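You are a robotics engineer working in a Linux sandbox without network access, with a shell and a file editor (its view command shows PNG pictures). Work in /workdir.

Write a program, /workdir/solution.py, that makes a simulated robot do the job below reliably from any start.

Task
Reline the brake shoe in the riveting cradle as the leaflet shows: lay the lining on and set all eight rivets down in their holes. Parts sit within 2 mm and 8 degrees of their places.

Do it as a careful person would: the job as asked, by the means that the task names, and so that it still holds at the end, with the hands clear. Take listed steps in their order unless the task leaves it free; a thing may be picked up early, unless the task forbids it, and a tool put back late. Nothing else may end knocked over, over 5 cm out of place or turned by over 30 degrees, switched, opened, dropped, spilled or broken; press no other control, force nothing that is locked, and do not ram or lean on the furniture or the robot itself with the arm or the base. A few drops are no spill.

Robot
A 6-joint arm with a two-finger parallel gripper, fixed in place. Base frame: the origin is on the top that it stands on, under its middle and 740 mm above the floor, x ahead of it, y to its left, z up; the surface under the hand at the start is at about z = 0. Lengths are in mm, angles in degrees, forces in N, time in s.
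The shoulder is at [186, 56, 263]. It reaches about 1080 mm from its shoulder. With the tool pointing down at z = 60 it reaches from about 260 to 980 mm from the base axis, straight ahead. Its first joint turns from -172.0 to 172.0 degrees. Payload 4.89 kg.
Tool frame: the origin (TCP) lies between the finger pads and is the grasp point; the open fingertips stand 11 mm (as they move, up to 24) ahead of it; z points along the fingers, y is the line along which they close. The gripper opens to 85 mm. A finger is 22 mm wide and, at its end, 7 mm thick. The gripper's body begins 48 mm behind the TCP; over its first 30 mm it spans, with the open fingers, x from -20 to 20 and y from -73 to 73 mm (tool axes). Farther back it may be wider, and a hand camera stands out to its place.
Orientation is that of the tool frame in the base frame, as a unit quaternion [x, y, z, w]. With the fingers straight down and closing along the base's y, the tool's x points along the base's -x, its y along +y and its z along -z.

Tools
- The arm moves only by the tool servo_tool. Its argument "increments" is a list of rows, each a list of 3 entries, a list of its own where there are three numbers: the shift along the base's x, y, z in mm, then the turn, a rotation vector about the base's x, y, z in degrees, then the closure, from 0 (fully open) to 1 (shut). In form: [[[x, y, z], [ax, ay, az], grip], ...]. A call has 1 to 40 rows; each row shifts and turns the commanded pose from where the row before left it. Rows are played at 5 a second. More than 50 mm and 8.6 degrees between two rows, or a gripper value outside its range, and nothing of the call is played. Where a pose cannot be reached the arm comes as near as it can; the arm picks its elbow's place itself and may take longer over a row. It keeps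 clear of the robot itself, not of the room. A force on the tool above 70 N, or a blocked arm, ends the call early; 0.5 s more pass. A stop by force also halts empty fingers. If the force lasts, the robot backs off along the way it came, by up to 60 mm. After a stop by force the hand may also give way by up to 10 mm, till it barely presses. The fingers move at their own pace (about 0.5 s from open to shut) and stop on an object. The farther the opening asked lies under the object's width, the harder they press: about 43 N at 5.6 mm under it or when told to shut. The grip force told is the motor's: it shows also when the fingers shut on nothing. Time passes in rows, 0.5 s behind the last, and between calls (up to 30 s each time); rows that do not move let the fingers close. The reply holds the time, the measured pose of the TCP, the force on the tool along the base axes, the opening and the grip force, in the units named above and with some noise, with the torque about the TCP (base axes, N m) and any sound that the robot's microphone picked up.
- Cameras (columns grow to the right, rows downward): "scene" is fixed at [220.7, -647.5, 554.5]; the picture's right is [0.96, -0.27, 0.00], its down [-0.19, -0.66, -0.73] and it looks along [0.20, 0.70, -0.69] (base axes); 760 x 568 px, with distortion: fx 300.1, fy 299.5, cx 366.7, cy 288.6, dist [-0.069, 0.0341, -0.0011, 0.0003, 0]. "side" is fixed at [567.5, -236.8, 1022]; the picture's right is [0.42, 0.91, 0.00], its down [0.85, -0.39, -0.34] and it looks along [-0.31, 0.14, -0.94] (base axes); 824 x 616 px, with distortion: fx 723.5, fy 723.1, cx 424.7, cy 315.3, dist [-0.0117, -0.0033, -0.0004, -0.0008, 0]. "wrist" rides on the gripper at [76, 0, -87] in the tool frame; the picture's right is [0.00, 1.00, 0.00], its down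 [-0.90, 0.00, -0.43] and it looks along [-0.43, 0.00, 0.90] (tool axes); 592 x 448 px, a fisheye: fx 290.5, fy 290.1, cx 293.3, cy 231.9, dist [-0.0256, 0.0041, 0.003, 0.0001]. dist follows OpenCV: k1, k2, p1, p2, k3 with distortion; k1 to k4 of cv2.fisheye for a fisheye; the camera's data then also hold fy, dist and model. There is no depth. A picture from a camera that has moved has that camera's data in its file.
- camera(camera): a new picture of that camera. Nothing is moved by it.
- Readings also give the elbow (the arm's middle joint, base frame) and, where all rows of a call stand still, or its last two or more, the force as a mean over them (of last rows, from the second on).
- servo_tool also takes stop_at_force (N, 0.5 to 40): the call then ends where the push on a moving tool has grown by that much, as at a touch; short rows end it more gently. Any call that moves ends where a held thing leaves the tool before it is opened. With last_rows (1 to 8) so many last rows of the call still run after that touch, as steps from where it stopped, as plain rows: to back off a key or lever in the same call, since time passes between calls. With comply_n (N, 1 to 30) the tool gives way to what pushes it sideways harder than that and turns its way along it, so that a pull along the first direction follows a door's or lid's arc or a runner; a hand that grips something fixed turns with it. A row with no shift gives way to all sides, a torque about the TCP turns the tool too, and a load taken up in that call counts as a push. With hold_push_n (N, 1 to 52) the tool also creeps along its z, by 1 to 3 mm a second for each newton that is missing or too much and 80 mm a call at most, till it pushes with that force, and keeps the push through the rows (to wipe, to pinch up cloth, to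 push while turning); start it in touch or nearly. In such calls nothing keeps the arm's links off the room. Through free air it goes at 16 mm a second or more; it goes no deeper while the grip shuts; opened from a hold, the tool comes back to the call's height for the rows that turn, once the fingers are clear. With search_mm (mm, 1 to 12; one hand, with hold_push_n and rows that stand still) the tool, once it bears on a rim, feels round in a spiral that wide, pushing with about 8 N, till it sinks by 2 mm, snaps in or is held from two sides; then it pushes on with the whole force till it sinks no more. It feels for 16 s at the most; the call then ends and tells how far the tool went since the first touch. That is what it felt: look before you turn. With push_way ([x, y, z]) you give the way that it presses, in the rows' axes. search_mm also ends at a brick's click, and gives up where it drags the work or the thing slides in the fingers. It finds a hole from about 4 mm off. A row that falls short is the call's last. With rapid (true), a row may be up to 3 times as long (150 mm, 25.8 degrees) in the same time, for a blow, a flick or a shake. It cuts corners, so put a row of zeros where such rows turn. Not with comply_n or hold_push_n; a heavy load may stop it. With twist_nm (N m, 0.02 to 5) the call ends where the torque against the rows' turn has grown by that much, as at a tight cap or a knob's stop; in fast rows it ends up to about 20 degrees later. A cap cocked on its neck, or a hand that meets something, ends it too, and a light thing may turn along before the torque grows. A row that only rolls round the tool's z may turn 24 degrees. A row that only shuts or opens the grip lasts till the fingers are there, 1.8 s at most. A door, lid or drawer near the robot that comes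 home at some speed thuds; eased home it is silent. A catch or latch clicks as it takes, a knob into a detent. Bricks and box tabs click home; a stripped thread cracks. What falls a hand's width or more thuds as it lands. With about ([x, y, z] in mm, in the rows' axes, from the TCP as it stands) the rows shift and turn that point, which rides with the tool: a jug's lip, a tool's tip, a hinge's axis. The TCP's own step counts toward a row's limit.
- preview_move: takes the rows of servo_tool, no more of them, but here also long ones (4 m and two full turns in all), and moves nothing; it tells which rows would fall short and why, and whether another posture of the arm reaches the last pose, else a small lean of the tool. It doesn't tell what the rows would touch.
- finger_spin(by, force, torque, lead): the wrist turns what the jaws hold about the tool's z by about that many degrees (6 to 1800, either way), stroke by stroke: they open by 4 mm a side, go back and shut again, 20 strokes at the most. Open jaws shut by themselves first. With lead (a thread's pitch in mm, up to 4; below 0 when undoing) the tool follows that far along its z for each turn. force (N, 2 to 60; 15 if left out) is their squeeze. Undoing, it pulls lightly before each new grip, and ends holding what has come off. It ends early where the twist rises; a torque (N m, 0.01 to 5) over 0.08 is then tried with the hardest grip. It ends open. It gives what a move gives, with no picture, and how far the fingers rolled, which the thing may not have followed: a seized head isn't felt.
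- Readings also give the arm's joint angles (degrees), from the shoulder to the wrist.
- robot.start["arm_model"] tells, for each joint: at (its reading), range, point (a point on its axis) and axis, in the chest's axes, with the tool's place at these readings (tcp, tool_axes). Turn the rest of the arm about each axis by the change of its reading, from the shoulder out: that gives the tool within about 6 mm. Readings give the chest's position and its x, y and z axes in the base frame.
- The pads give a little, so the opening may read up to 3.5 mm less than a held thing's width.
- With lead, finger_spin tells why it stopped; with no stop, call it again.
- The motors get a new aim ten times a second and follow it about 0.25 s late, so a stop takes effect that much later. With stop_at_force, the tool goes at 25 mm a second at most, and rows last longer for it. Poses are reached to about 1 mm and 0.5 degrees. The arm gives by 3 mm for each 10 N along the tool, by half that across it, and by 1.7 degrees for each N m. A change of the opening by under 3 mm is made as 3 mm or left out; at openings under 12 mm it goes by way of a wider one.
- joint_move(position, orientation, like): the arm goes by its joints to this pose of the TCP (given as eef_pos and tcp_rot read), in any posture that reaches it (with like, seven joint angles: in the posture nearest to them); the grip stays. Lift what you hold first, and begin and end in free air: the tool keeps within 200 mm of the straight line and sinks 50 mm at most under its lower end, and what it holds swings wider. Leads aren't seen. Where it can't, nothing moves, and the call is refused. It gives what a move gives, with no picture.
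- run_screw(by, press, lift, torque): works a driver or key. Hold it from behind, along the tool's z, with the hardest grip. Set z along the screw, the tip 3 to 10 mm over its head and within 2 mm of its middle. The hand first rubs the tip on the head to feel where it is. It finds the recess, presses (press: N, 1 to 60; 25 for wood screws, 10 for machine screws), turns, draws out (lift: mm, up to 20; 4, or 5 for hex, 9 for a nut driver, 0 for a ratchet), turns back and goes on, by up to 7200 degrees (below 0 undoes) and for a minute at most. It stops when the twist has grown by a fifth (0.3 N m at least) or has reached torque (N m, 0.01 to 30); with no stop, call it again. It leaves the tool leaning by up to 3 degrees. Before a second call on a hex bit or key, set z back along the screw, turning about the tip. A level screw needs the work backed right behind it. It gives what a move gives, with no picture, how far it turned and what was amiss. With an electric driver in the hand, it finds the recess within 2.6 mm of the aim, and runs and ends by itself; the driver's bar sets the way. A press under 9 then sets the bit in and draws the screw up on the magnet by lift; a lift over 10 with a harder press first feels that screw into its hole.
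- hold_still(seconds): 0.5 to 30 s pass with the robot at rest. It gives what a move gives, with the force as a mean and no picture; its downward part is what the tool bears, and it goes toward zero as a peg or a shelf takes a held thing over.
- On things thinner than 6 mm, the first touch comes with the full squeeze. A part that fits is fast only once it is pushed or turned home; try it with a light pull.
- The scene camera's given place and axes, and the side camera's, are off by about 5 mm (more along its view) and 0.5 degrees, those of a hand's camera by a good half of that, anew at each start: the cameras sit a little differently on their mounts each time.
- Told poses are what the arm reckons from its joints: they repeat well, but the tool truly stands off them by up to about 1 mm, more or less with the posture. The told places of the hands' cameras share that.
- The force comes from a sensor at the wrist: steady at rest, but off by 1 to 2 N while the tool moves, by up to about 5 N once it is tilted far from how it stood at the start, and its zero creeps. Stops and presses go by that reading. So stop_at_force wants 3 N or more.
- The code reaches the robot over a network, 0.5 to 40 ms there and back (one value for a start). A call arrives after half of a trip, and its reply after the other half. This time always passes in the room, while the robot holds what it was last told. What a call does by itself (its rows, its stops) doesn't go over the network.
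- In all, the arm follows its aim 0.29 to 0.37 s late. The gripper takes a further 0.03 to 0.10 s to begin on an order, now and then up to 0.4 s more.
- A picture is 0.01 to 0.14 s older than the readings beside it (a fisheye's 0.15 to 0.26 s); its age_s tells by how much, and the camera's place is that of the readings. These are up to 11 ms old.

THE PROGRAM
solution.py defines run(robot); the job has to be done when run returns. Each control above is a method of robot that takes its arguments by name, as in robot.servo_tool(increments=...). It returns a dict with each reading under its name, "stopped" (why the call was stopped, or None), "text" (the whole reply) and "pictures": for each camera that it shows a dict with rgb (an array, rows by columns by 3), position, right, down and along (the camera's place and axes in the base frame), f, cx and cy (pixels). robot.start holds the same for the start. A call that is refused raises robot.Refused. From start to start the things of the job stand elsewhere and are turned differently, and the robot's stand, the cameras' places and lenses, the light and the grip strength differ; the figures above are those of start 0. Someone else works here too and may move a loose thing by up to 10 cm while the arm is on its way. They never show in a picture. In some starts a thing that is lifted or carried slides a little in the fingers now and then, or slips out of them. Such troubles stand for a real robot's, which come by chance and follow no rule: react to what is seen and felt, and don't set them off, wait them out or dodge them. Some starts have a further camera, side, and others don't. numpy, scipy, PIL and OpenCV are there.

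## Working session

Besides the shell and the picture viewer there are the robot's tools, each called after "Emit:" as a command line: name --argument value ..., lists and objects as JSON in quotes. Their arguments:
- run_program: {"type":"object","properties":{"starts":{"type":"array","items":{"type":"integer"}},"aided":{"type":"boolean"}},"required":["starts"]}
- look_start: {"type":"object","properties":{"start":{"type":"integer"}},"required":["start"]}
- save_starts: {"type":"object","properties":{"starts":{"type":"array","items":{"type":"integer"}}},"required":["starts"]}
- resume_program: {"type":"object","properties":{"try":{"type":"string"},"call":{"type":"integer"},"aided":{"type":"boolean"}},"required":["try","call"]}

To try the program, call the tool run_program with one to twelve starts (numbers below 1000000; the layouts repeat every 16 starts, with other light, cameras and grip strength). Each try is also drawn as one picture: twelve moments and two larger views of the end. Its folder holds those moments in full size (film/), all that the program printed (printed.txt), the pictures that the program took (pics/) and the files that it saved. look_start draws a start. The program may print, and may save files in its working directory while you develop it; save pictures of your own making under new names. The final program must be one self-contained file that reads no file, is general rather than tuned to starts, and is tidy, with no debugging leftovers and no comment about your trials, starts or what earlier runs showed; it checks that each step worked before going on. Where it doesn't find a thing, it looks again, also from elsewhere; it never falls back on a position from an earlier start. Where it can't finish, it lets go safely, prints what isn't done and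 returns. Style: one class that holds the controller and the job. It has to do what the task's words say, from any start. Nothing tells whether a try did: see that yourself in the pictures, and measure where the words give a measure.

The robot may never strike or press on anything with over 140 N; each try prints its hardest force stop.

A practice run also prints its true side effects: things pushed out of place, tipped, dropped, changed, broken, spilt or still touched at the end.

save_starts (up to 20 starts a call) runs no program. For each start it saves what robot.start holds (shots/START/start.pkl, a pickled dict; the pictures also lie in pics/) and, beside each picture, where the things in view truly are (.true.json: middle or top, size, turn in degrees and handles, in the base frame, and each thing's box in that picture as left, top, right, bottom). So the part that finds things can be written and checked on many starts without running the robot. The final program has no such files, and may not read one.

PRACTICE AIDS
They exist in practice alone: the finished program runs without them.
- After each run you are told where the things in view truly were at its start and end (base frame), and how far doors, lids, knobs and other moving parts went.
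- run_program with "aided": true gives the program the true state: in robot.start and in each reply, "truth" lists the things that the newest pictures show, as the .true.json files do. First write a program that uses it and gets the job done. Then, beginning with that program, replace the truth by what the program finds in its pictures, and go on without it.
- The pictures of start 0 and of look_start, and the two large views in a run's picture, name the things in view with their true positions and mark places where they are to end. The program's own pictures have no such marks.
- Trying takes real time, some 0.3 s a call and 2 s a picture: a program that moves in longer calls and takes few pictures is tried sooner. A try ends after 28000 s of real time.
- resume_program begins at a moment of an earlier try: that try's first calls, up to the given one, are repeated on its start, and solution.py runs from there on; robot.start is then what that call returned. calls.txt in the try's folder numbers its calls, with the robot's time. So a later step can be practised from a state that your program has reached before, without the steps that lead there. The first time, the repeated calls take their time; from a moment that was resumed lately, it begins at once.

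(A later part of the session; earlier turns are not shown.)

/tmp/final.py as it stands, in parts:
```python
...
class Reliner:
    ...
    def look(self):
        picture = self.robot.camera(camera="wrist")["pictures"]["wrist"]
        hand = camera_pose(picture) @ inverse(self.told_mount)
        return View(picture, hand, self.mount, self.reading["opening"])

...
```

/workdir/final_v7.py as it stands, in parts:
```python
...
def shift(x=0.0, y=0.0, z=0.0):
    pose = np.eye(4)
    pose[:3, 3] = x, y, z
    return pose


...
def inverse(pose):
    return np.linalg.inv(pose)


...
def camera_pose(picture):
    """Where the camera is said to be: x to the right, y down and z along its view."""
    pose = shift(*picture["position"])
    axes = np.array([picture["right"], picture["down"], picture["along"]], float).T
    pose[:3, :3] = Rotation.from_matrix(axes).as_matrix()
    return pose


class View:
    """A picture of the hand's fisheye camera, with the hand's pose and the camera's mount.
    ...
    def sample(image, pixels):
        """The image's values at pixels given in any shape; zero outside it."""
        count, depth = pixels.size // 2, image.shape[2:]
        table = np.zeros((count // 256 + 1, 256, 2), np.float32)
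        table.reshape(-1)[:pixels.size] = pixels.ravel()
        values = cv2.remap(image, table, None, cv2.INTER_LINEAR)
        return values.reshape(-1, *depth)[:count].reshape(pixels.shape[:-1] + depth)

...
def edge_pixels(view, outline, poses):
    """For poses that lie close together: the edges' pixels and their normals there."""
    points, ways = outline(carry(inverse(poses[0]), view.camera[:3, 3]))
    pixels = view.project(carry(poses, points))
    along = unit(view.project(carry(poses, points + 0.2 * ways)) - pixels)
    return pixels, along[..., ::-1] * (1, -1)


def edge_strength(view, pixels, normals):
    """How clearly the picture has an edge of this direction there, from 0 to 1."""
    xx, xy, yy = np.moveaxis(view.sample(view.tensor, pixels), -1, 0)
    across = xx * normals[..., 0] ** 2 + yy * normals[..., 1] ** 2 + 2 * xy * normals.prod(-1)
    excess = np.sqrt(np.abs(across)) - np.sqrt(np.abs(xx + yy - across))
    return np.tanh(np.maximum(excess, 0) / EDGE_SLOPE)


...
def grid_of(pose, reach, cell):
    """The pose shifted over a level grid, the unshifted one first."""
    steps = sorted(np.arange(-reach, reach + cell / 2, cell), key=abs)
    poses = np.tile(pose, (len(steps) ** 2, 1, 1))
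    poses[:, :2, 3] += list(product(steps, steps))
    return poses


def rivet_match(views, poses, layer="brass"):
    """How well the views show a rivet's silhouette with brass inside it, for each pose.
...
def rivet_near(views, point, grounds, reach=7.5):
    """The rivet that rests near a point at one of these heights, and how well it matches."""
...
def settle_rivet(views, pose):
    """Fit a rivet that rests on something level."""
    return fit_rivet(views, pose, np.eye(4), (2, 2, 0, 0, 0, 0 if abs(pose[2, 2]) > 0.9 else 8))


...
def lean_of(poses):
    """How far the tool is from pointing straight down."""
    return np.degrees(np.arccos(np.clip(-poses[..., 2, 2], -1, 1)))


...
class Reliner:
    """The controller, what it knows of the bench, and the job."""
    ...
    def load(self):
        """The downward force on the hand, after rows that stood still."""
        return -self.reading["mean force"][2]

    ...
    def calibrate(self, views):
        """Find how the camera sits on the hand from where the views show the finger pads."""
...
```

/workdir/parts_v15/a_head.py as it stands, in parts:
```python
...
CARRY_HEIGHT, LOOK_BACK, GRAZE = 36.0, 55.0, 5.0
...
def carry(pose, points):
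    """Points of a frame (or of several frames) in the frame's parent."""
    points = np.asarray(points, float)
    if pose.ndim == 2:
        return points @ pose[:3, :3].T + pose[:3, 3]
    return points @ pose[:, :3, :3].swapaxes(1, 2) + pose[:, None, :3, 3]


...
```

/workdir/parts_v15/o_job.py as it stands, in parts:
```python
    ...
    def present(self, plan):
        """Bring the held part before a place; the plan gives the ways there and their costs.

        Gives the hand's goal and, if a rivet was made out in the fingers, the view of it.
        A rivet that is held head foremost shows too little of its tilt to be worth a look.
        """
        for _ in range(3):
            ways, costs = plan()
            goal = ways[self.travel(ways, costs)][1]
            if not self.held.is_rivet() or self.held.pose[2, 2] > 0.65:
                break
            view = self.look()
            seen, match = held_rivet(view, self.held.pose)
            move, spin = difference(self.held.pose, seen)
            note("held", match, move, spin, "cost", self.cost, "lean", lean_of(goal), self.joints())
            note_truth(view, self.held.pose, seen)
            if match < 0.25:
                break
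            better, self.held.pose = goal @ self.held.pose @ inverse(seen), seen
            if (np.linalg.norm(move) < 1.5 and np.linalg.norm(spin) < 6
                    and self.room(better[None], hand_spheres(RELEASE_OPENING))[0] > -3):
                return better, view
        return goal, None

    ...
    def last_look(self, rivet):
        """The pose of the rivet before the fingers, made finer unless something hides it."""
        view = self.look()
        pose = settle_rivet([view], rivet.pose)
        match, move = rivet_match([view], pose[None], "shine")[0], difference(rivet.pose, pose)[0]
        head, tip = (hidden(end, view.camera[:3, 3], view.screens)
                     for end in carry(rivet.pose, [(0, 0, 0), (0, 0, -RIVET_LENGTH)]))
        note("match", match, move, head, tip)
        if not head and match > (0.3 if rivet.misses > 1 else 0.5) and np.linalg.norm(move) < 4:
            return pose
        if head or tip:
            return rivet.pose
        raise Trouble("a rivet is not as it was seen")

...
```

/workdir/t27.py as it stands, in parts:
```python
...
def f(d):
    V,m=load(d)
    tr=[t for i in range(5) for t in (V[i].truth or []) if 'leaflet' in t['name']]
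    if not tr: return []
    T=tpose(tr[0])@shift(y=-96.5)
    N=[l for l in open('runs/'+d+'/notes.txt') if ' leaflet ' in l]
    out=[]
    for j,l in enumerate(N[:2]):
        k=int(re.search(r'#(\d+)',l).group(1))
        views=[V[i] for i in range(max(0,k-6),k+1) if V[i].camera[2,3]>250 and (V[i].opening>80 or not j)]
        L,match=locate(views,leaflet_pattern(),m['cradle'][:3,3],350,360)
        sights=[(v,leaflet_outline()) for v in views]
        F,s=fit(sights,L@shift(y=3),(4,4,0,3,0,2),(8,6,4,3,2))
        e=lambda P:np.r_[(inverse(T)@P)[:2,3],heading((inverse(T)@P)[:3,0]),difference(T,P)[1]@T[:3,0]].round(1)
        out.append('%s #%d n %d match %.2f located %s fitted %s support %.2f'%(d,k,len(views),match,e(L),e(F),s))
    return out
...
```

View /workdir/v/b.png

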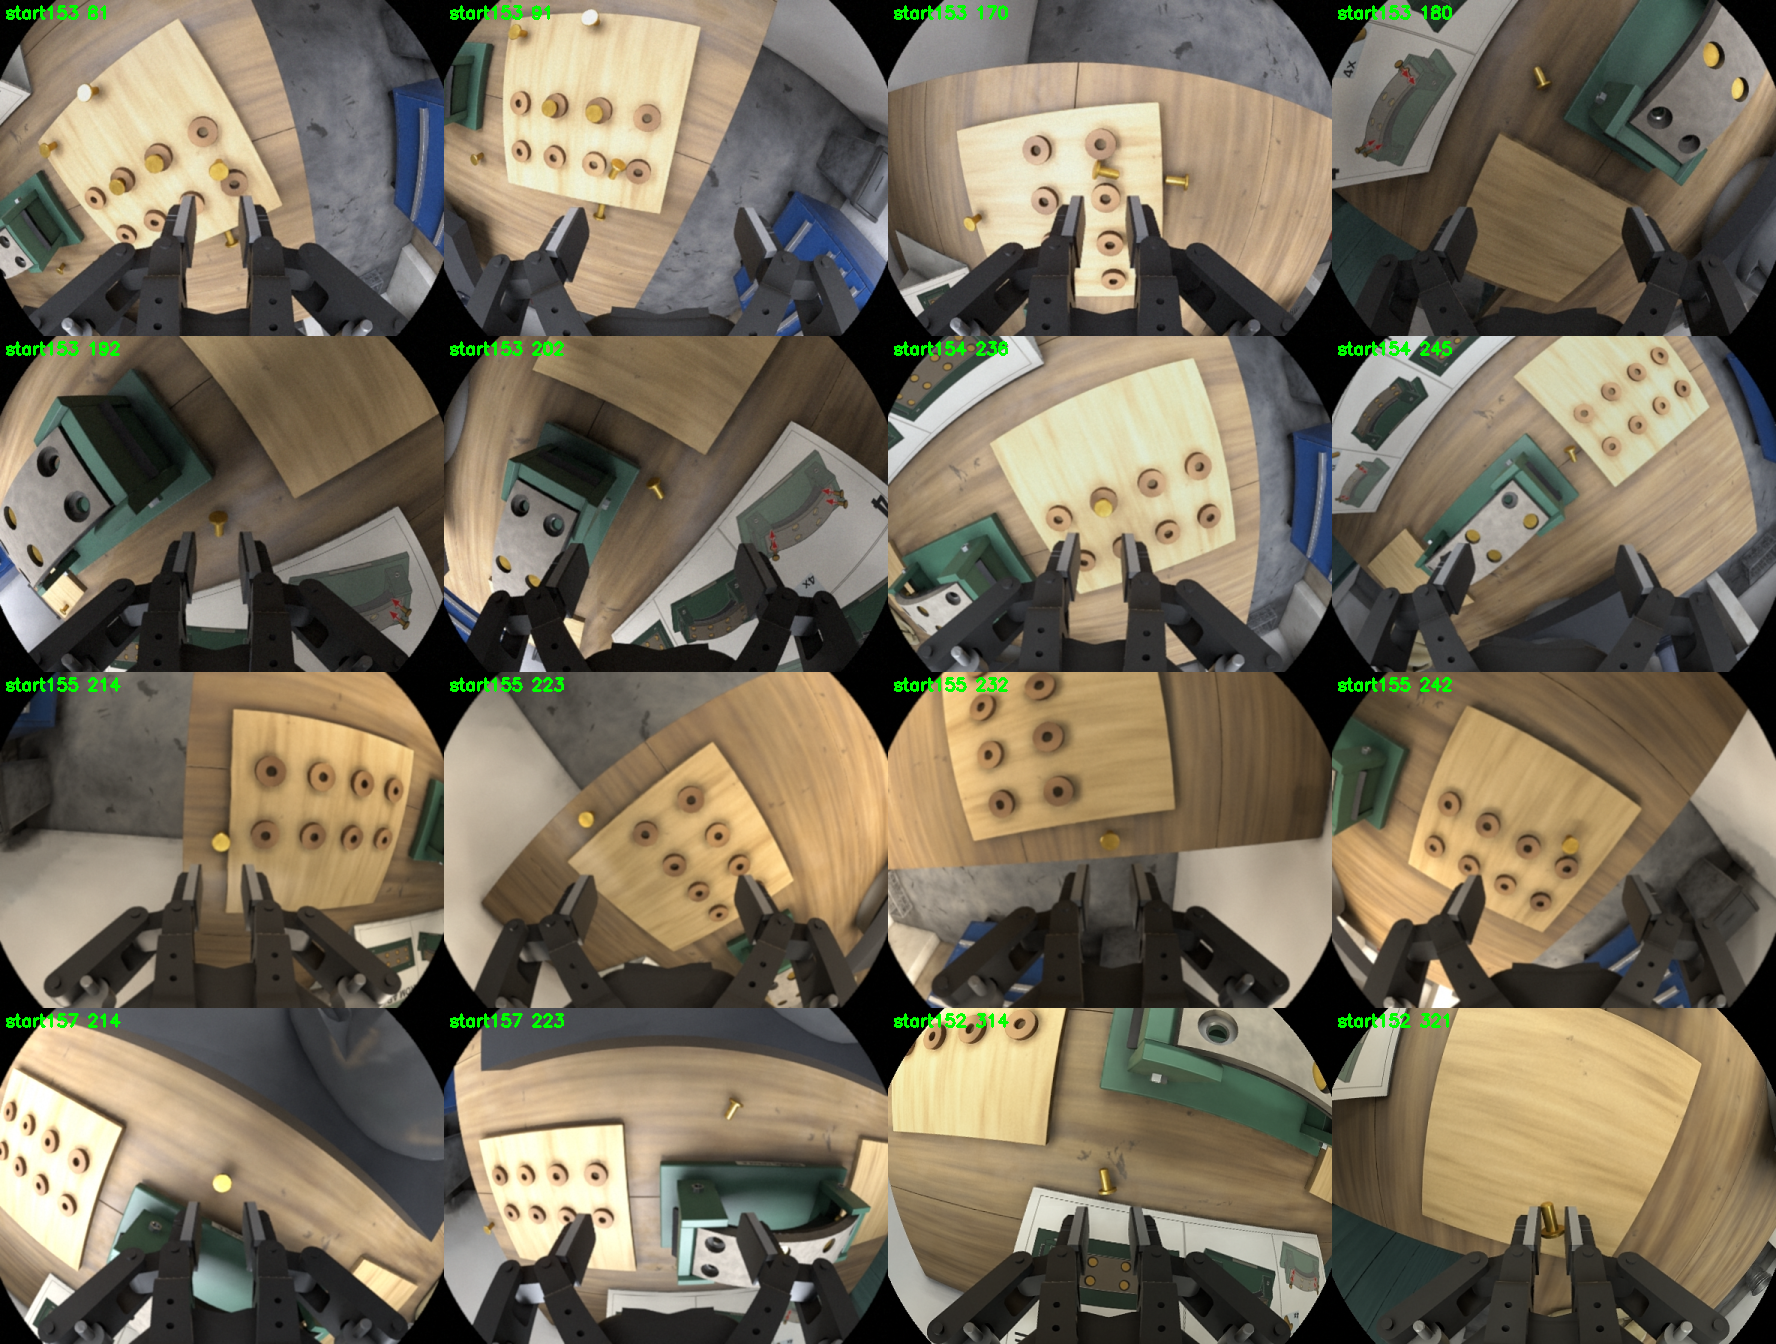

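View /workdir/v/a.png

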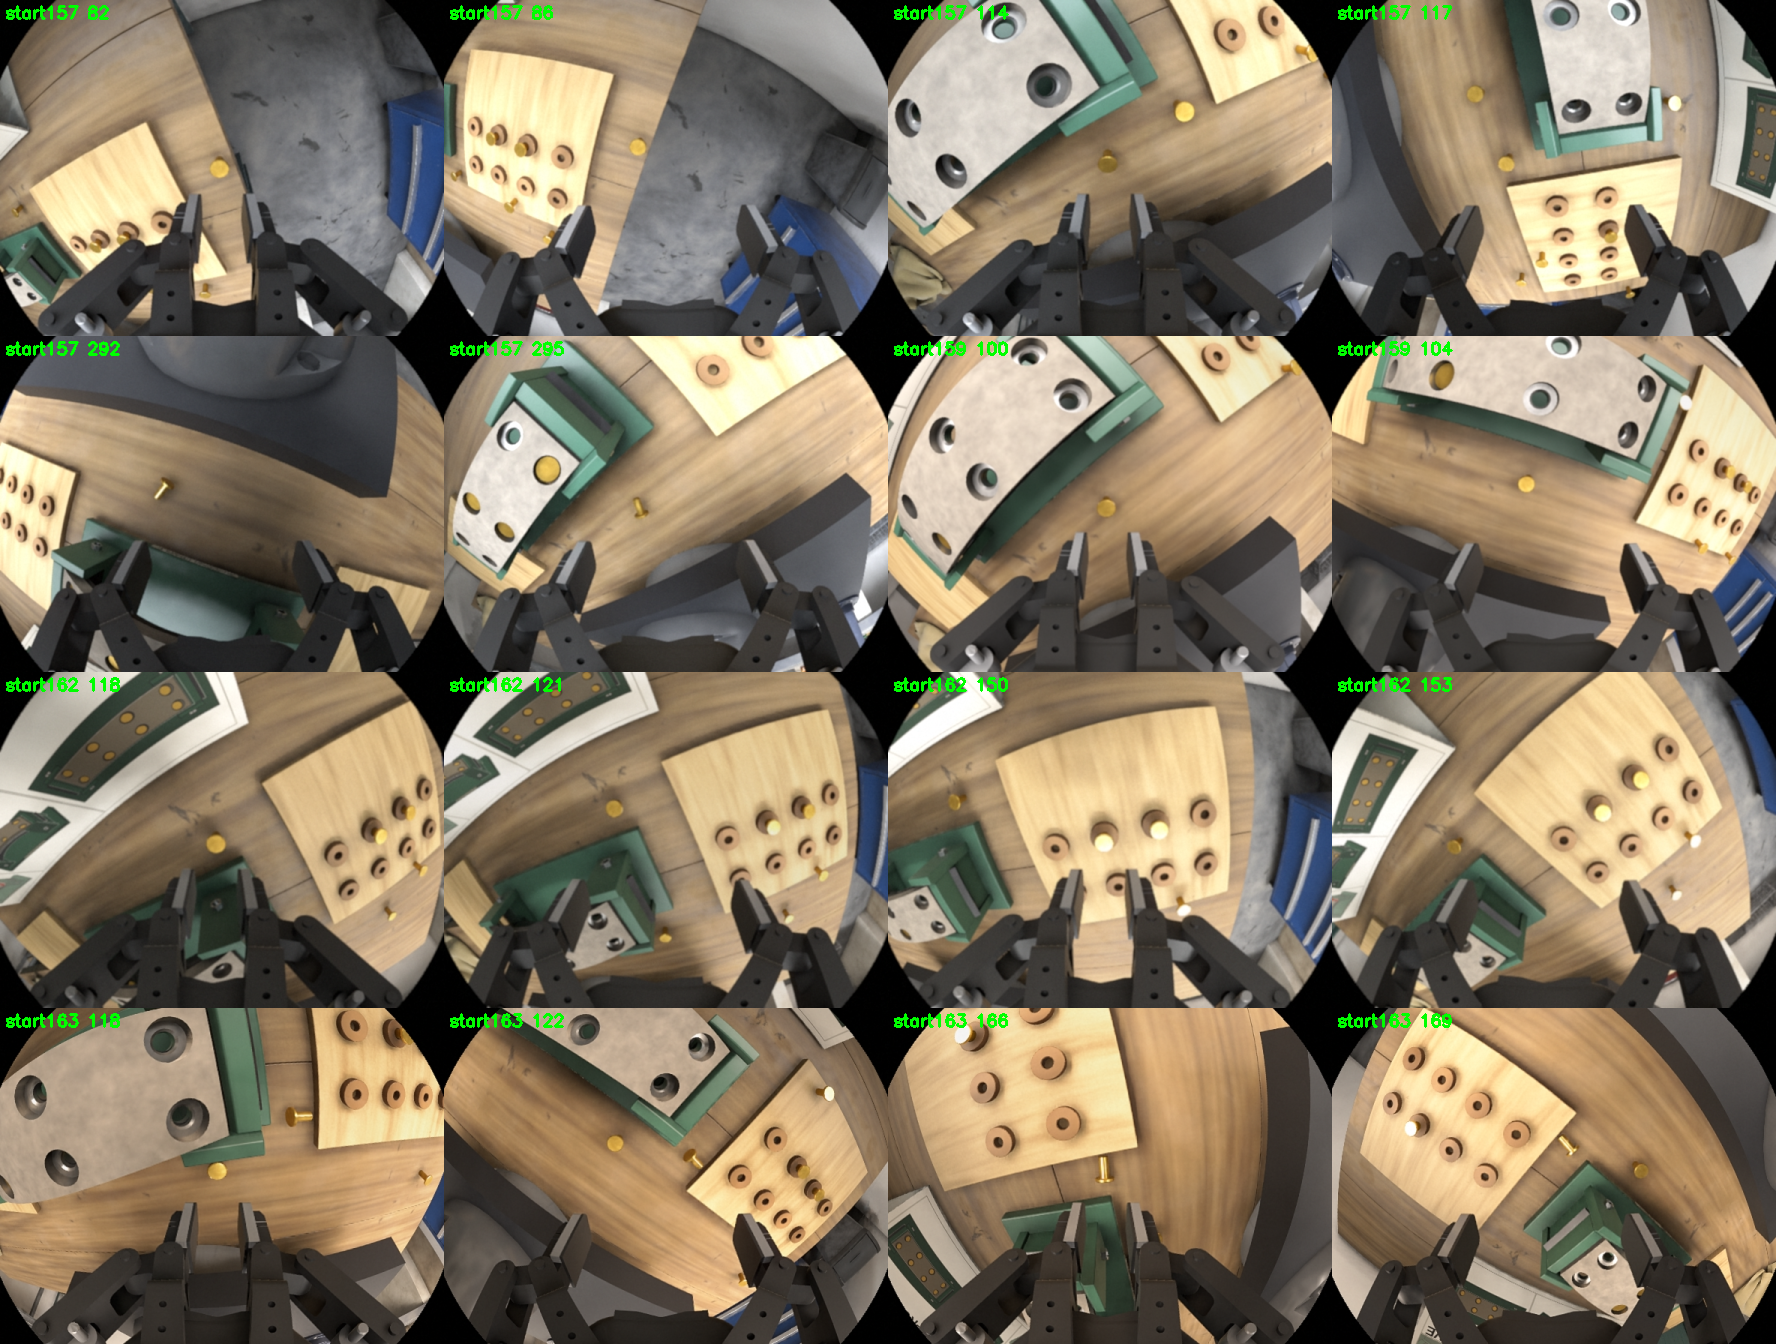

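```bash
cd /workdir; sed -n 1,158p parts/e_rivets.py; grep -n "^class View" -A50 parts/b_view.py; cat runs/062_start157/pics/082_wrist.json
```

```text
# ---------------------------------------------------------------- finding rivets

@dataclass(eq=False)
class Rivet:
    """A loose rivet: its pose, how clearly it was seen, and how often the hand missed it."""
    pose: np.ndarray
    score: float
    sure: bool = False
    misses: int = 0


def grid_of(pose, reach, cell):
    """The pose shifted over a level grid, the unshifted one first."""
    steps = sorted(np.arange(-reach, reach + cell / 2, cell), key=abs)
    poses = np.tile(pose, (len(steps) ** 2, 1, 1))
    poses[:, :2, 3] += list(product(steps, steps))
    return poses


def rivet_match(views, poses, layer="brass"):
    """How well the views show a rivet's silhouette with brass inside it, for each pose.

    The layer "shine" also takes anything white for brass; it serves where a rivet is expected.
    """
    inside = np.vstack([ring(4.5, -1, 6)[1:], [(0, 0, -1), (0, 0, -8), (0, 0, -13)]])
    edges, brass = [], []
    for view in views:
        pixels, normals = edge_pixels(view, rivet_outline, poses)
        strength = edge_strength(view, pixels, normals) * view.sample(view.free, pixels)
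        edges.append(strength.mean(1))
        brass.append(view.sample(view.layers[layer], view.project(carry(poses, inside))).mean(1))
    return np.mean(edges, 0) * np.sqrt((np.mean(brass, 0) + np.max(brass, 0)) / 2)


def best_views(views, point, count=4):
    """The views that see a point most steeply and closely."""
    def remoteness(view):
        way = view.camera[:3, 3] - point
        return np.linalg.norm(way) / unit(way)[2] ** 2
    return sorted((view for view in views if view.sees(point)), key=remoteness)[:count]


def rivet_near(views, point, grounds, reach=7.5):
    """The rivet that rests near a point at one of these heights, and how well it matches."""
    views = best_views(views, point)
    if not views:
        return None, 0.0
    standing, upside_down = shift(z=RIVET_LENGTH), turn(x=180)
    lying = [turn(z=yaw) @ shift(8, 0, LYING_HEIGHT) @ turn(y=LYING_TILT)
             for yaw in range(0, 360, 20)]
    results = []
    for rests in ([standing], [upside_down], lying):
        best, best_score = None, -1.0
        for rest, ground in product(rests, grounds):
            poses = grid_of(shift(*point[:2], ground) @ rest, reach, 1.5)
            scores = rivet_match(views, poses)
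            if scores.max() > best_score:
                best, best_score = poses[scores.argmax()], scores.max()
        best = settle_rivet(views, best)
        results.append((best, rivet_match(views, best[None])[0]))
        if results[-1][1] > CLEAR_RIVET:
            break
    return max(results, key=lambda result: result[1])


def fit_rivet(views, pose, axes, spread):
    """Fit a rivet that may be off by the spread along and about the axes of another frame."""
    frame = axes.copy()
    frame[:3, 3] = carry(pose, (0, 0, -HEAD_THICK / 2))
    rest = inverse(frame) @ pose

    def outline(eye):
        points, ways = rivet_outline(carry(inverse(rest), eye))
        return carry(rest, points), ways @ rest[:3, :3].T
    return fit([(view, outline) for view in views], frame, spread, (3, 2, 1.5))[0] @ rest


def settle_rivet(views, pose):
    """Fit a rivet that rests on something level."""
    return fit_rivet(views, pose, np.eye(4), (2, 2, 0, 0, 0, 0 if abs(pose[2, 2]) > 0.9 else 8))


def rivet_anyhow(views, point, possible):
    """The rivet whose bulk is at a point, whichever way it leans, and how well it matches.

    Of the possible poses, one that leaves brass unexplained counts for less.
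    """
    def brass(views):
        return sum(view.sample(view.layers["brass"], view.project(point + 4 * moves)).sum()
                   for view in views)

    moves, found = np.array(list(product((0, -2, 2, -4, 4), repeat=3))), []
    for slant in range(0, 181, 20):
        best = []
        for yaw in np.linspace(0, 360, 1 + int(17 * np.sin(np.radians(slant))), endpoint=False):
            poses = np.tile(turn(z=yaw) @ turn(y=slant) @ shift(z=5), (len(moves), 1, 1))
            poses[:, :3, 3] += point + moves
            scores = rivet_match(views, poses)
            best.append((scores.max(), poses[scores.argmax()]))
        for _, pose in sorted(best, key=lambda result: -result[0])[:2]:
            pose = fit_rivet(views, pose, pose, (2, 2, 2, 10, 10, 0))
            if possible(pose):
                unexplained = brass(without_rivet(views, pose)) / (brass(views) + 1e-6)
                found.append((pose, rivet_match(views, pose[None])[0], unexplained))
    return max(found, key=lambda result: result[1] - result[2] / 2, default=(None, 0.0))[:2]


def brass_spots(views, centre, reach, cell=2.0):
    """Places on the bench where the views show a spot of brass."""
    steps = np.arange(-reach, reach, cell)
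    grid = np.dstack(np.meshgrid(steps, steps, indexing="ij")) + centre[:2]
    spots = np.zeros(grid.shape[:2])
    for height in (LYING_HEIGHT, RIVET_LENGTH, BOARD_TOP + RIVET_LENGTH):
        brass = np.nan_to_num(top_down(views, "brass", grid, height))
        spot = ndimage.gaussian_filter(brass, 3 / cell) - ndimage.gaussian_filter(brass, 10 / cell)
        np.maximum(spots, spot, out=spots)
    peaks = (spots > 0.17) & (spots == ndimage.maximum_filter(spots, int(14 / cell)))
    return [np.r_[place, BOARD_TOP] for place in grid[peaks]]


def brass_bulks(views, centre, reach, cell=2.5):
    """Points in the room at which at least two of the views show brass."""
    steps = np.arange(-reach, reach, cell)
    grid = np.stack(np.meshgrid(centre[0] + steps, centre[1] + steps, np.arange(0, 135, cell)), -1)
    brass = []
    for view in views:
        pixels = view.project(grid)
        brass.append(view.sample(view.layers["brass"], pixels) * view.sample(view.free, pixels))
    brass = np.sort(brass, 0)
    bulk = ndimage.gaussian_filter((brass[-2] + brass[-3:].min(0)) / 2, 3 / cell)
    peaks = (bulk > 0.3) & (bulk == ndimage.maximum_filter(bulk, int(14 / cell)))
    return grid[peaks][np.argsort(-bulk[peaks])]


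def without_rivet(views, pose):
    """Copies of the views in which the brass of this rivet is wiped out."""
    views = [copy(view) for view in views]
    for view in views:
        view.layers = {"brass": view.layers["brass"].copy()}
        hull = cv2.convexHull(edge_pixels(view, rivet_outline, pose[None])[0][0].astype(np.int32))
        cv2.fillConvexPoly(view.layers["brass"], hull, 0)
        cv2.polylines(view.layers["brass"], [hull], True, 0, 3)
    return views


def sift_rivets(views, found):
    """The true ones of these (pose, score), the clearest first; no brass serves two of them."""
    rivets = []
    for pose, _ in sorted(found, key=lambda result: -result[1]):
        seeing = [] if pose is None else best_views(views, pose[:3, 3])
        score = rivet_match(seeing, pose[None])[0] if seeing else 0.0
        if score > LEAST_RIVET:
            rivets.append(Rivet(pose, score))
            views = without_rivet(views, pose)
    return rivets

13:class View:
14-    """A picture of the hand's fisheye camera, with the hand's pose and the camera's mount.
15-
16-    The screens are obstacles that hide what lies behind them.
17-    """
18-
19-    def __init__(self, picture, hand, mount, opening, screens):
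20-        self.hand, self.mount, self.opening, self.screens = hand, mount, opening, screens
21-        self.focal = np.array([picture["f"], picture["fy"]])
22-        self.centre = np.array([picture["cx"], picture["cy"]])
23-        self.bend = np.r_[picture["dist"][3::-1], 1.0]
24-        rgb = picture["rgb"].astype(np.float32)
25-        self.colour = cv2.GaussianBlur(np.sqrt(255 * rgb), (0, 0), 0.7)
26-        dx, dy = np.gradient(self.colour, axis=(1, 0))
27-        self.tensor = np.stack([(a * b).sum(2) for a, b in ((dx, dx), (dx, dy), (dy, dy))], 2)
28-        red, green, blue = np.log(cv2.GaussianBlur(rgb, (0, 0), 0.9) + 6).transpose(2, 0, 1)
29-        self.layers = {"blue": blue, "green": green, "red": red - green, "yellow": green - blue,
30-                       "paper": 3 * blue - 2 * red, "wood": red - blue + green / 2,
31-                       "brass": self.brass(red, green, blue)}
32-        bright = (green > 5.35) | (green - blue > 0.7)
33-        self.layers["shine"] = np.maximum(self.layers["brass"], bright)
34-        self.lens = self.lens_mask(rgb.shape[:2])
35-        self.remount(mount)
36-
37-    def remount(self, mount):
38-        self.mount = mount
39-        self.free = self.lens * (1 - self.hand_mask(self.lens.shape))
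40-
41-    @property
42-    def camera(self):
43-        return self.hand @ self.mount
44-
45-    def project(self, points):
46-        local = carry(inverse(self.camera), points)
47-        radius = np.hypot(local[..., 0], local[..., 1]) + 1e-9
48-        angle = np.minimum(np.arctan2(radius, local[..., 2]), 1.5)
49-        bent = angle * np.polyval(self.bend, angle ** 2)
50-        return local[..., :2] * (bent / radius)[..., None] * self.focal + self.centre
51-
52-    def brass(self, red, green, blue):
53-        """From 0 to 1 on spots that are yellower than the wood around and not brown, or glare."""
54-        def ground(layer):
55-            return cv2.medianBlur(np.clip(layer * 200, 0, 255).astype(np.uint8), size) / 200
56-        size = 2 * int(3 * HEAD_RADIUS * self.focal[0] / max(self.camera[2, 3] - 20, 130)) + 1
57-        yellow = green - blue
58-        gold = (yellow - np.maximum(ground(yellow), 0.22) - 0.04) / 0.2
59-        gold = np.minimum(gold, (0.6 * yellow - 0.04 - (red - green)) / 0.08)
60-        glare = np.minimum((blue - 4.4 - ground(blue - 4.4)) / 0.25, (0.28 - yellow) / 0.1)
61-        glare = 0.7 * np.minimum(glare, 1) * (green > 5.35) * (ground(yellow) > 0.12)
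62-        brass = np.clip(np.maximum(gold, glare), 0, 1).astype(np.float32)
63-        return cv2.morphologyEx(brass, cv2.MORPH_CLOSE, np.ones((3, 3)))
{"position": [426.5, -404.7, 181.6], "right": [-0.3478, -0.9376, -0.0006], "down": [-0.8474, 0.314, 0.4281], "along": [-0.4011, 0.1495, -0.9037], "f": 290.5, "cx": 293.3, "cy": 231.9, "fy": 290.1, "dist": [-0.0256, 0.0041, 0.003, 0.0001], "model": "fisheye", "age_s": 0.207}
```

```bash
cd /workdir; cat > t40.py <<'E'
import sys,glob,json,cv2,numpy as np
exec(open('final_v7.py').read())
def pic(d,n):
    j=json.load(open(f'{d}/pics/{n:03d}_wrist.json')); j['rgb']=cv2.imread(f'{d}/pics/{n:03d}_wrist.png')[:,:,::-1]; return j
CASES={157:[(82,(357,-378,21)),(114,(213,-33,21))],159:[(100,(219,-109,21))],162:[(118,(393,-188,21)),(150,(328,-327,33))],163:[(118,(224,-53,21))]}
for s,cases in CASES.items():
    d=f'runs/062_start{s}'; L=sorted(int(f.split('/')[-1][:3]) for f in glob.glob(d+'/pics/*_wrist.png'))
    me=Reliner.__new__(Reliner)
    ax=np.eye(4); ax[:3,:3]=np.array([[0,1,0],[-.9,0,-.43],[-.43,0,.9]]).T; ax[:3,:3]=Rotation.from_matrix(ax[:3,:3]).as_matrix(); ax[:3,3]=(76,0,-87)
    me.mount=told=ax
    def view(n,op): 
        p=pic(d,n); return View(p,camera_pose(p)@inverse(told),me.mount,op,[])
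    me.calibrate([view(n,o) for n,o in zip(L[1:5],(85,60,35,20))])
    survey=[view(n,85) for n in L[9:16]]
    for n,pl in cases:
        v=view(n,25); g=shift(*pl)
        est,sc=rivet_near(survey,np.array(pl,float),[pl[2]-21])
        for name,guess in (('truth',g),('survey',est)):
            p=settle_rivet([v],guess)
            px,nr=edge_pixels(v,rivet_outline,p[None])
            print(s,n,name,guess[:3,3].round(1),round(guess[2,2],1),round(sc,2),'->',p[:3,3].round(1),'match %.2f'%rivet_match([v],p[None],'shine')[0],'edge %.2f free %.2f'%(edge_strength(v,px,nr).mean(),v.sample(v.free,px).mean()),'hand',v.hand[:3,3].round(0))
E
python3 t40.py
```

```text
157 82 truth [ 357. -378.   21.] 1.0 0.89 -> [ 359.1 -378.    21. ] match 0.96 edge 0.96 free 1.00 hand [ 356. -378.   94.]
157 82 survey [ 354.8 -377.4   21. ] 1.0 0.89 -> [ 355.2 -378.1   21. ] match 0.37 edge 0.39 free 1.00 hand [ 356. -378.   94.]
157 114 truth [213. -33.  21.] 1.0 0.7 -> [215.  -33.3  21. ] match 0.91 edge 0.91 free 1.00 hand [219. -38.  94.]
157 114 survey [211.  -33.7  21. ] 1.0 0.7 -> [212.1 -32.9  21. ] match 0.33 edge 0.33 free 1.00 hand [219. -38.  94.]
159 100 truth [ 219. -109.   21.] 1.0 0.82 -> [ 220.7 -109.3   21. ] match 0.90 edge 0.90 free 1.00 hand [ 219. -109.   96.]
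159 100 survey [ 217.6 -109.    21. ] 1.0 0.82 -> [ 217.8 -109.    21. ] match 0.38 edge 0.38 free 1.00 hand [ 219. -109.   96.]
162 118 truth [ 393. -188.   21.] 1.0 0.79 -> [ 394.9 -189.    21. ] match 0.94 edge 0.94 free 1.00 hand [ 393. -189.   94.]
162 118 survey [ 391.9 -189.    21. ] 1.0 0.79 -> [ 391.5 -188.1   21. ] match 0.37 edge 0.37 free 1.00 hand [ 393. -189.   94.]
162 150 truth [ 328. -327.   33.] 1.0 0.67 -> [ 330.3 -327.8   33. ] match 0.85 edge 0.85 free 1.00 hand [ 328. -328.  106.]
162 150 survey [ 327.6 -328.    33. ] 1.0 0.67 -> [ 327.2 -328.3   33. ] match 0.42 edge 0.42 free 1.00 hand [ 328. -328.  106.]
163 118 truth [224. -53.  21.] 1.0 0.78 -> [225.1 -53.   21. ] match 0.69 edge 0.69 free 1.00 hand [231. -54.  95.]
163 118 survey [222.9 -52.9  21. ] 1.0 0.78 -> [225.1 -52.9  21. ] match 0.69 edge 0.69 free 1.00 hand [231. -54.  95.]
```

```bash
cd /workdir; cat > t41.py <<'E'
import sys,glob,json,cv2,numpy as np
exec(open('final_v7.py').read())
rng=np.random.default_rng(0)
def pic(d,n):
    j=json.load(open(f'{d}/pics/{n:03d}_wrist.json')); j['rgb']=cv2.imread(f'{d}/pics/{n:03d}_wrist.png')[:,:,::-1]; return j
ax=np.eye(4); ax[:3,:3]=Rotation.from_matrix(np.array([[0,1,0],[-.9,0,-.43],[-.43,0,.9]]).T).as_matrix(); ax[:3,3]=(76,0,-87)
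R=[]
for d in sorted(glob.glob('runs/06[02]_start*')):
    L=sorted(int(f.split('/')[-1][:3]) for f in glob.glob(d+'/pics/*_wrist.png'))
    me=Reliner.__new__(Reliner); me.mount=ax
    def view(n,op): 
        p=pic(d,n); return View(p,camera_pose(p)@inverse(ax),me.mount,op,[])
    me.calibrate([view(n,o) for n,o in zip(L[1:5],(85,60,35,20))])
    for n in L[16:]:
        j=json.load(open(f'{d}/pics/{n:03d}_wrist.json')); h=camera_pose(j)@inverse(ax)
        if h[2,3]>110 or lean_of(h)>20: continue
        v=view(n,25); p=carry(h,(0,0,LOOK_BACK+14))
        ground=0.0 if p[2]<4.5 or 15<p[2]<26 and h[2,3]>88 else 12.0
        best,sc=rivet_near([v],p,[0.,12.])
        if sc<0.6: continue
        for off in (0,1.5,2.5,3.5,4.5):
            a=rng.uniform(0,6.28); g=shift(off*np.cos(a),off*np.sin(a),0)@best
            old=settle_rivet([v],g)
            near=grid_of(g,4.5,1.5); new=settle_rivet([v],near[rivet_match([v],near,'shine').argmax()])
            R.append((off,abs(best[2,2])>0.9,*[x for q in (old,new) for x in (np.linalg.norm((q-best)[:2,3]),rivet_match([v],q[None],'shine')[0])]))
            if R[-1][4]>1.2: print(d[-3:],n,np.round(R[-1],2),round(sc,2),best[:3,3].round())
R=np.array(R)
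for up in (1,0):
  for off in (0,1.5,2.5,3.5,4.5):
    r=R[(R[:,0]==off)&(R[:,1]==up)]
    print('upright' if up else 'lying',off,len(r),'old: wrong-accepted %d rejected %d'%(((r[:,2]>1.2)&(r[:,3]>.5)).sum(),(r[:,3]<=.5).sum()),'| new: wrong-accepted %d rejected %d'%(((r[:,4]>1.2)&(r[:,5]>.5)).sum(),(r[:,5]<=.5).sum()))
E
time python3 t41.py; grep -n LOOK_BACK parts/a_head.py
```

```text
140 425 [0.   1.   0.01 0.74 1.54 0.75] 0.71 [ 312. -223.    0.]
140 425 [1.5  1.   1.55 0.75 1.55 0.75] 0.71 [ 312. -223.    0.]
140 425 [2.5  1.   2.75 0.35 1.54 0.74] 0.71 [ 312. -223.    0.]
140 425 [3.5  1.   3.55 0.31 1.54 0.75] 0.71 [ 312. -223.    0.]
140 425 [4.5  1.   3.76 0.37 1.51 0.68] 0.71 [ 312. -223.    0.]
140 453 [2.5  1.   0.76 0.66 1.39 0.64] 0.69 [292. 229.  12.]
142 279 [0.   0.   0.06 0.71 2.02 0.73] 0.71 [ 397. -206.    8.]
142 279 [1.5  0.   0.22 0.69 2.07 0.73] 0.71 [ 397. -206.    8.]
142 279 [2.5  0.   2.75 0.52 2.04 0.73] 0.71 [ 397. -206.    8.]
142 279 [3.5  0.   3.81 0.42 2.06 0.73] 0.71 [ 397. -206.    8.]
142 279 [4.5  0.   4.05 0.41 2.02 0.73] 0.71 [ 397. -206.    8.]
144 267 [0.   1.   0.37 0.65 3.06 0.74] 0.64 [281. 169.  12.]
144 267 [1.5  1.   0.55 0.65 4.03 0.7 ] 0.64 [281. 169.  12.]
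144 267 [2.5  1.   1.03 0.59 3.25 0.75] 0.64 [281. 169.  12.]
144 267 [3.5  1.   3.11 0.75 4.07 0.69] 0.64 [281. 169.  12.]
144 267 [4.5  1.   4.42 0.22 2.99 0.73] 0.64 [281. 169.  12.]
148 245 [4.5  0.   4.21 0.38 1.45 0.76] 0.73 [ 415. -369.   20.]
150 82 [4.5  1.   4.49 0.39 1.3  0.76] 0.82 [ 305. -429.   33.]
150 190 [3.5  1.   1.25 0.68 1.23 0.74] 0.88 [ 318. -355.   21.]
152 341 [0.   1.   0.15 0.65 3.49 0.75] 0.69 [301. 188.  12.]
152 341 [1.5  1.   0.25 0.69 3.18 0.75] 0.69 [301. 188.  12.]
152 341 [2.5  1.   1.54 0.58 3.52 0.75] 0.69 [301. 188.  12.]
152 341 [3.5  1.   3.98 0.24 2.43 0.79] 0.69 [301. 188.  12.]
152 341 [4.5  1.   3.64 0.75 3.42 0.75] 0.69 [301. 188.  12.]
153 192 [2.5  0.   2.06 0.54 2.44 0.64] 0.73 [389.  38.  20.]
153 192 [3.5  0.   2.6  0.51 2.44 0.64] 0.73 [389.  38.  20.]
153 192 [4.5  0.   4.26 0.29 2.44 0.64] 0.73 [389.  38.  20.]
154 286 [2.5  1.   2.19 0.52 1.93 0.57] 0.64 [298. 196.  12.]
upright 0 193 old: wrong-accepted 0 rejected 0 | new: wrong-accepted 3 rejected 0
upright 1.5 193 old: wrong-accepted 1 rejected 0 | new: wrong-accepted 3 rejected 0
upright 2.5 193 old: wrong-accepted 17 rejected 12 | new: wrong-accepted 5 rejected 0
upright 3.5 193 old: wrong-accepted 49 rejected 127 | new: wrong-accepted 4 rejected 0
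upright 4.5 193 old: wrong-accepted 7 rejected 186 | new: wrong-accepted 4 rejected 0
lying 0 14 old: wrong-accepted 0 rejected 0 | new: wrong-accepted 1 rejected 0
lying 1.5 14 old: wrong-accepted 1 rejected 0 | new: wrong-accepted 1 rejected 0
lying 2.5 14 old: wrong-accepted 6 rejected 7 | new: wrong-accepted 2 rejected 0
lying 3.5 14 old: wrong-accepted 1 rejected 13 | new: wrong-accepted 2 rejected 0
lying 4.5 14 old: wrong-accepted 0 rejected 14 | new: wrong-accepted 3 rejected 0
51:CARRY_HEIGHT, LOOK_BACK, GRAZE = 36.0, 55.0, 5.0
real	0m49.928s
user	0m47.340s
sys	0m2.864s
```

```bash
cd /workdir; python3 - <<'E'
p='parts/o_job.py'; s=open(p).read()
def rep(a,b):
    global s
    assert s.count(a)==1,a
    s=s.replace(a,b)
rep('''        view = self.look()
        pose = settle_rivet([view], rivet.pose)
''','''        view, nearby = self.look(), grid_of(rivet.pose, 4.5, 1.5)
        unlikeliness = np.linalg.norm(nearby[:, :3, 3] - rivet.pose[:3, 3], axis=1) / 40
        guess = nearby[(rivet_match([view], nearby, "shine") - unlikeliness).argmax()]
        pose = settle_rivet([view], guess)
''')
rep("else 0.5) and np.linalg.norm(move) < 4:","else 0.5) and np.linalg.norm(move) < 6:")
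open(p,'w').write(s)
t=open('t41.py').read().replace("near[rivet_match([v],near,'shine').argmax()]","near[(rivet_match([v],near,'shine')-np.linalg.norm(near[:,:3,3]-g[:3,3],axis=1)/40).argmax()]")
open('t41.py','w').write(t)
E
python3 t41.py | tail -10; python3 final.py solution.py; cp solution.py final_v8.py; rm -rf parts_v16; cp -r parts parts_v16; python3 -m py_compile solution.py; diff final_v7.py final_v8.py
```

```text
upright 0 193 old: wrong-accepted 0 rejected 0 | new: wrong-accepted 0 rejected 0
upright 1.5 193 old: wrong-accepted 1 rejected 0 | new: wrong-accepted 3 rejected 0
upright 2.5 193 old: wrong-accepted 17 rejected 12 | new: wrong-accepted 4 rejected 0
upright 3.5 193 old: wrong-accepted 49 rejected 127 | new: wrong-accepted 3 rejected 0
upright 4.5 193 old: wrong-accepted 7 rejected 186 | new: wrong-accepted 3 rejected 0
lying 0 14 old: wrong-accepted 0 rejected 0 | new: wrong-accepted 1 rejected 0
lying 1.5 14 old: wrong-accepted 1 rejected 0 | new: wrong-accepted 1 rejected 0
lying 2.5 14 old: wrong-accepted 6 rejected 7 | new: wrong-accepted 1 rejected 0
lying 3.5 14 old: wrong-accepted 1 rejected 13 | new: wrong-accepted 3 rejected 0
lying 4.5 14 old: wrong-accepted 0 rejected 14 | new: wrong-accepted 3 rejected 0
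1963 lines
1777,1778c1777,1780
<         view = self.look()
<         pose = settle_rivet([view], rivet.pose)
---
>         view, nearby = self.look(), grid_of(rivet.pose, 4.5, 1.5)
>         unlikeliness = np.linalg.norm(nearby[:, :3, 3] - rivet.pose[:3, 3], axis=1) / 40
>         guess = nearby[(rivet_match([view], nearby, "shine") - unlikeliness).argmax()]
>         pose = settle_rivet([view], guess)
1782c1784
<         if not head and match > (0.3 if rivet.misses > 1 else 0.5) and np.linalg.norm(move) < 4:
---
>         if not head and match > (0.3 if rivet.misses > 1 else 0.5) and np.linalg.norm(move) < 6:
```

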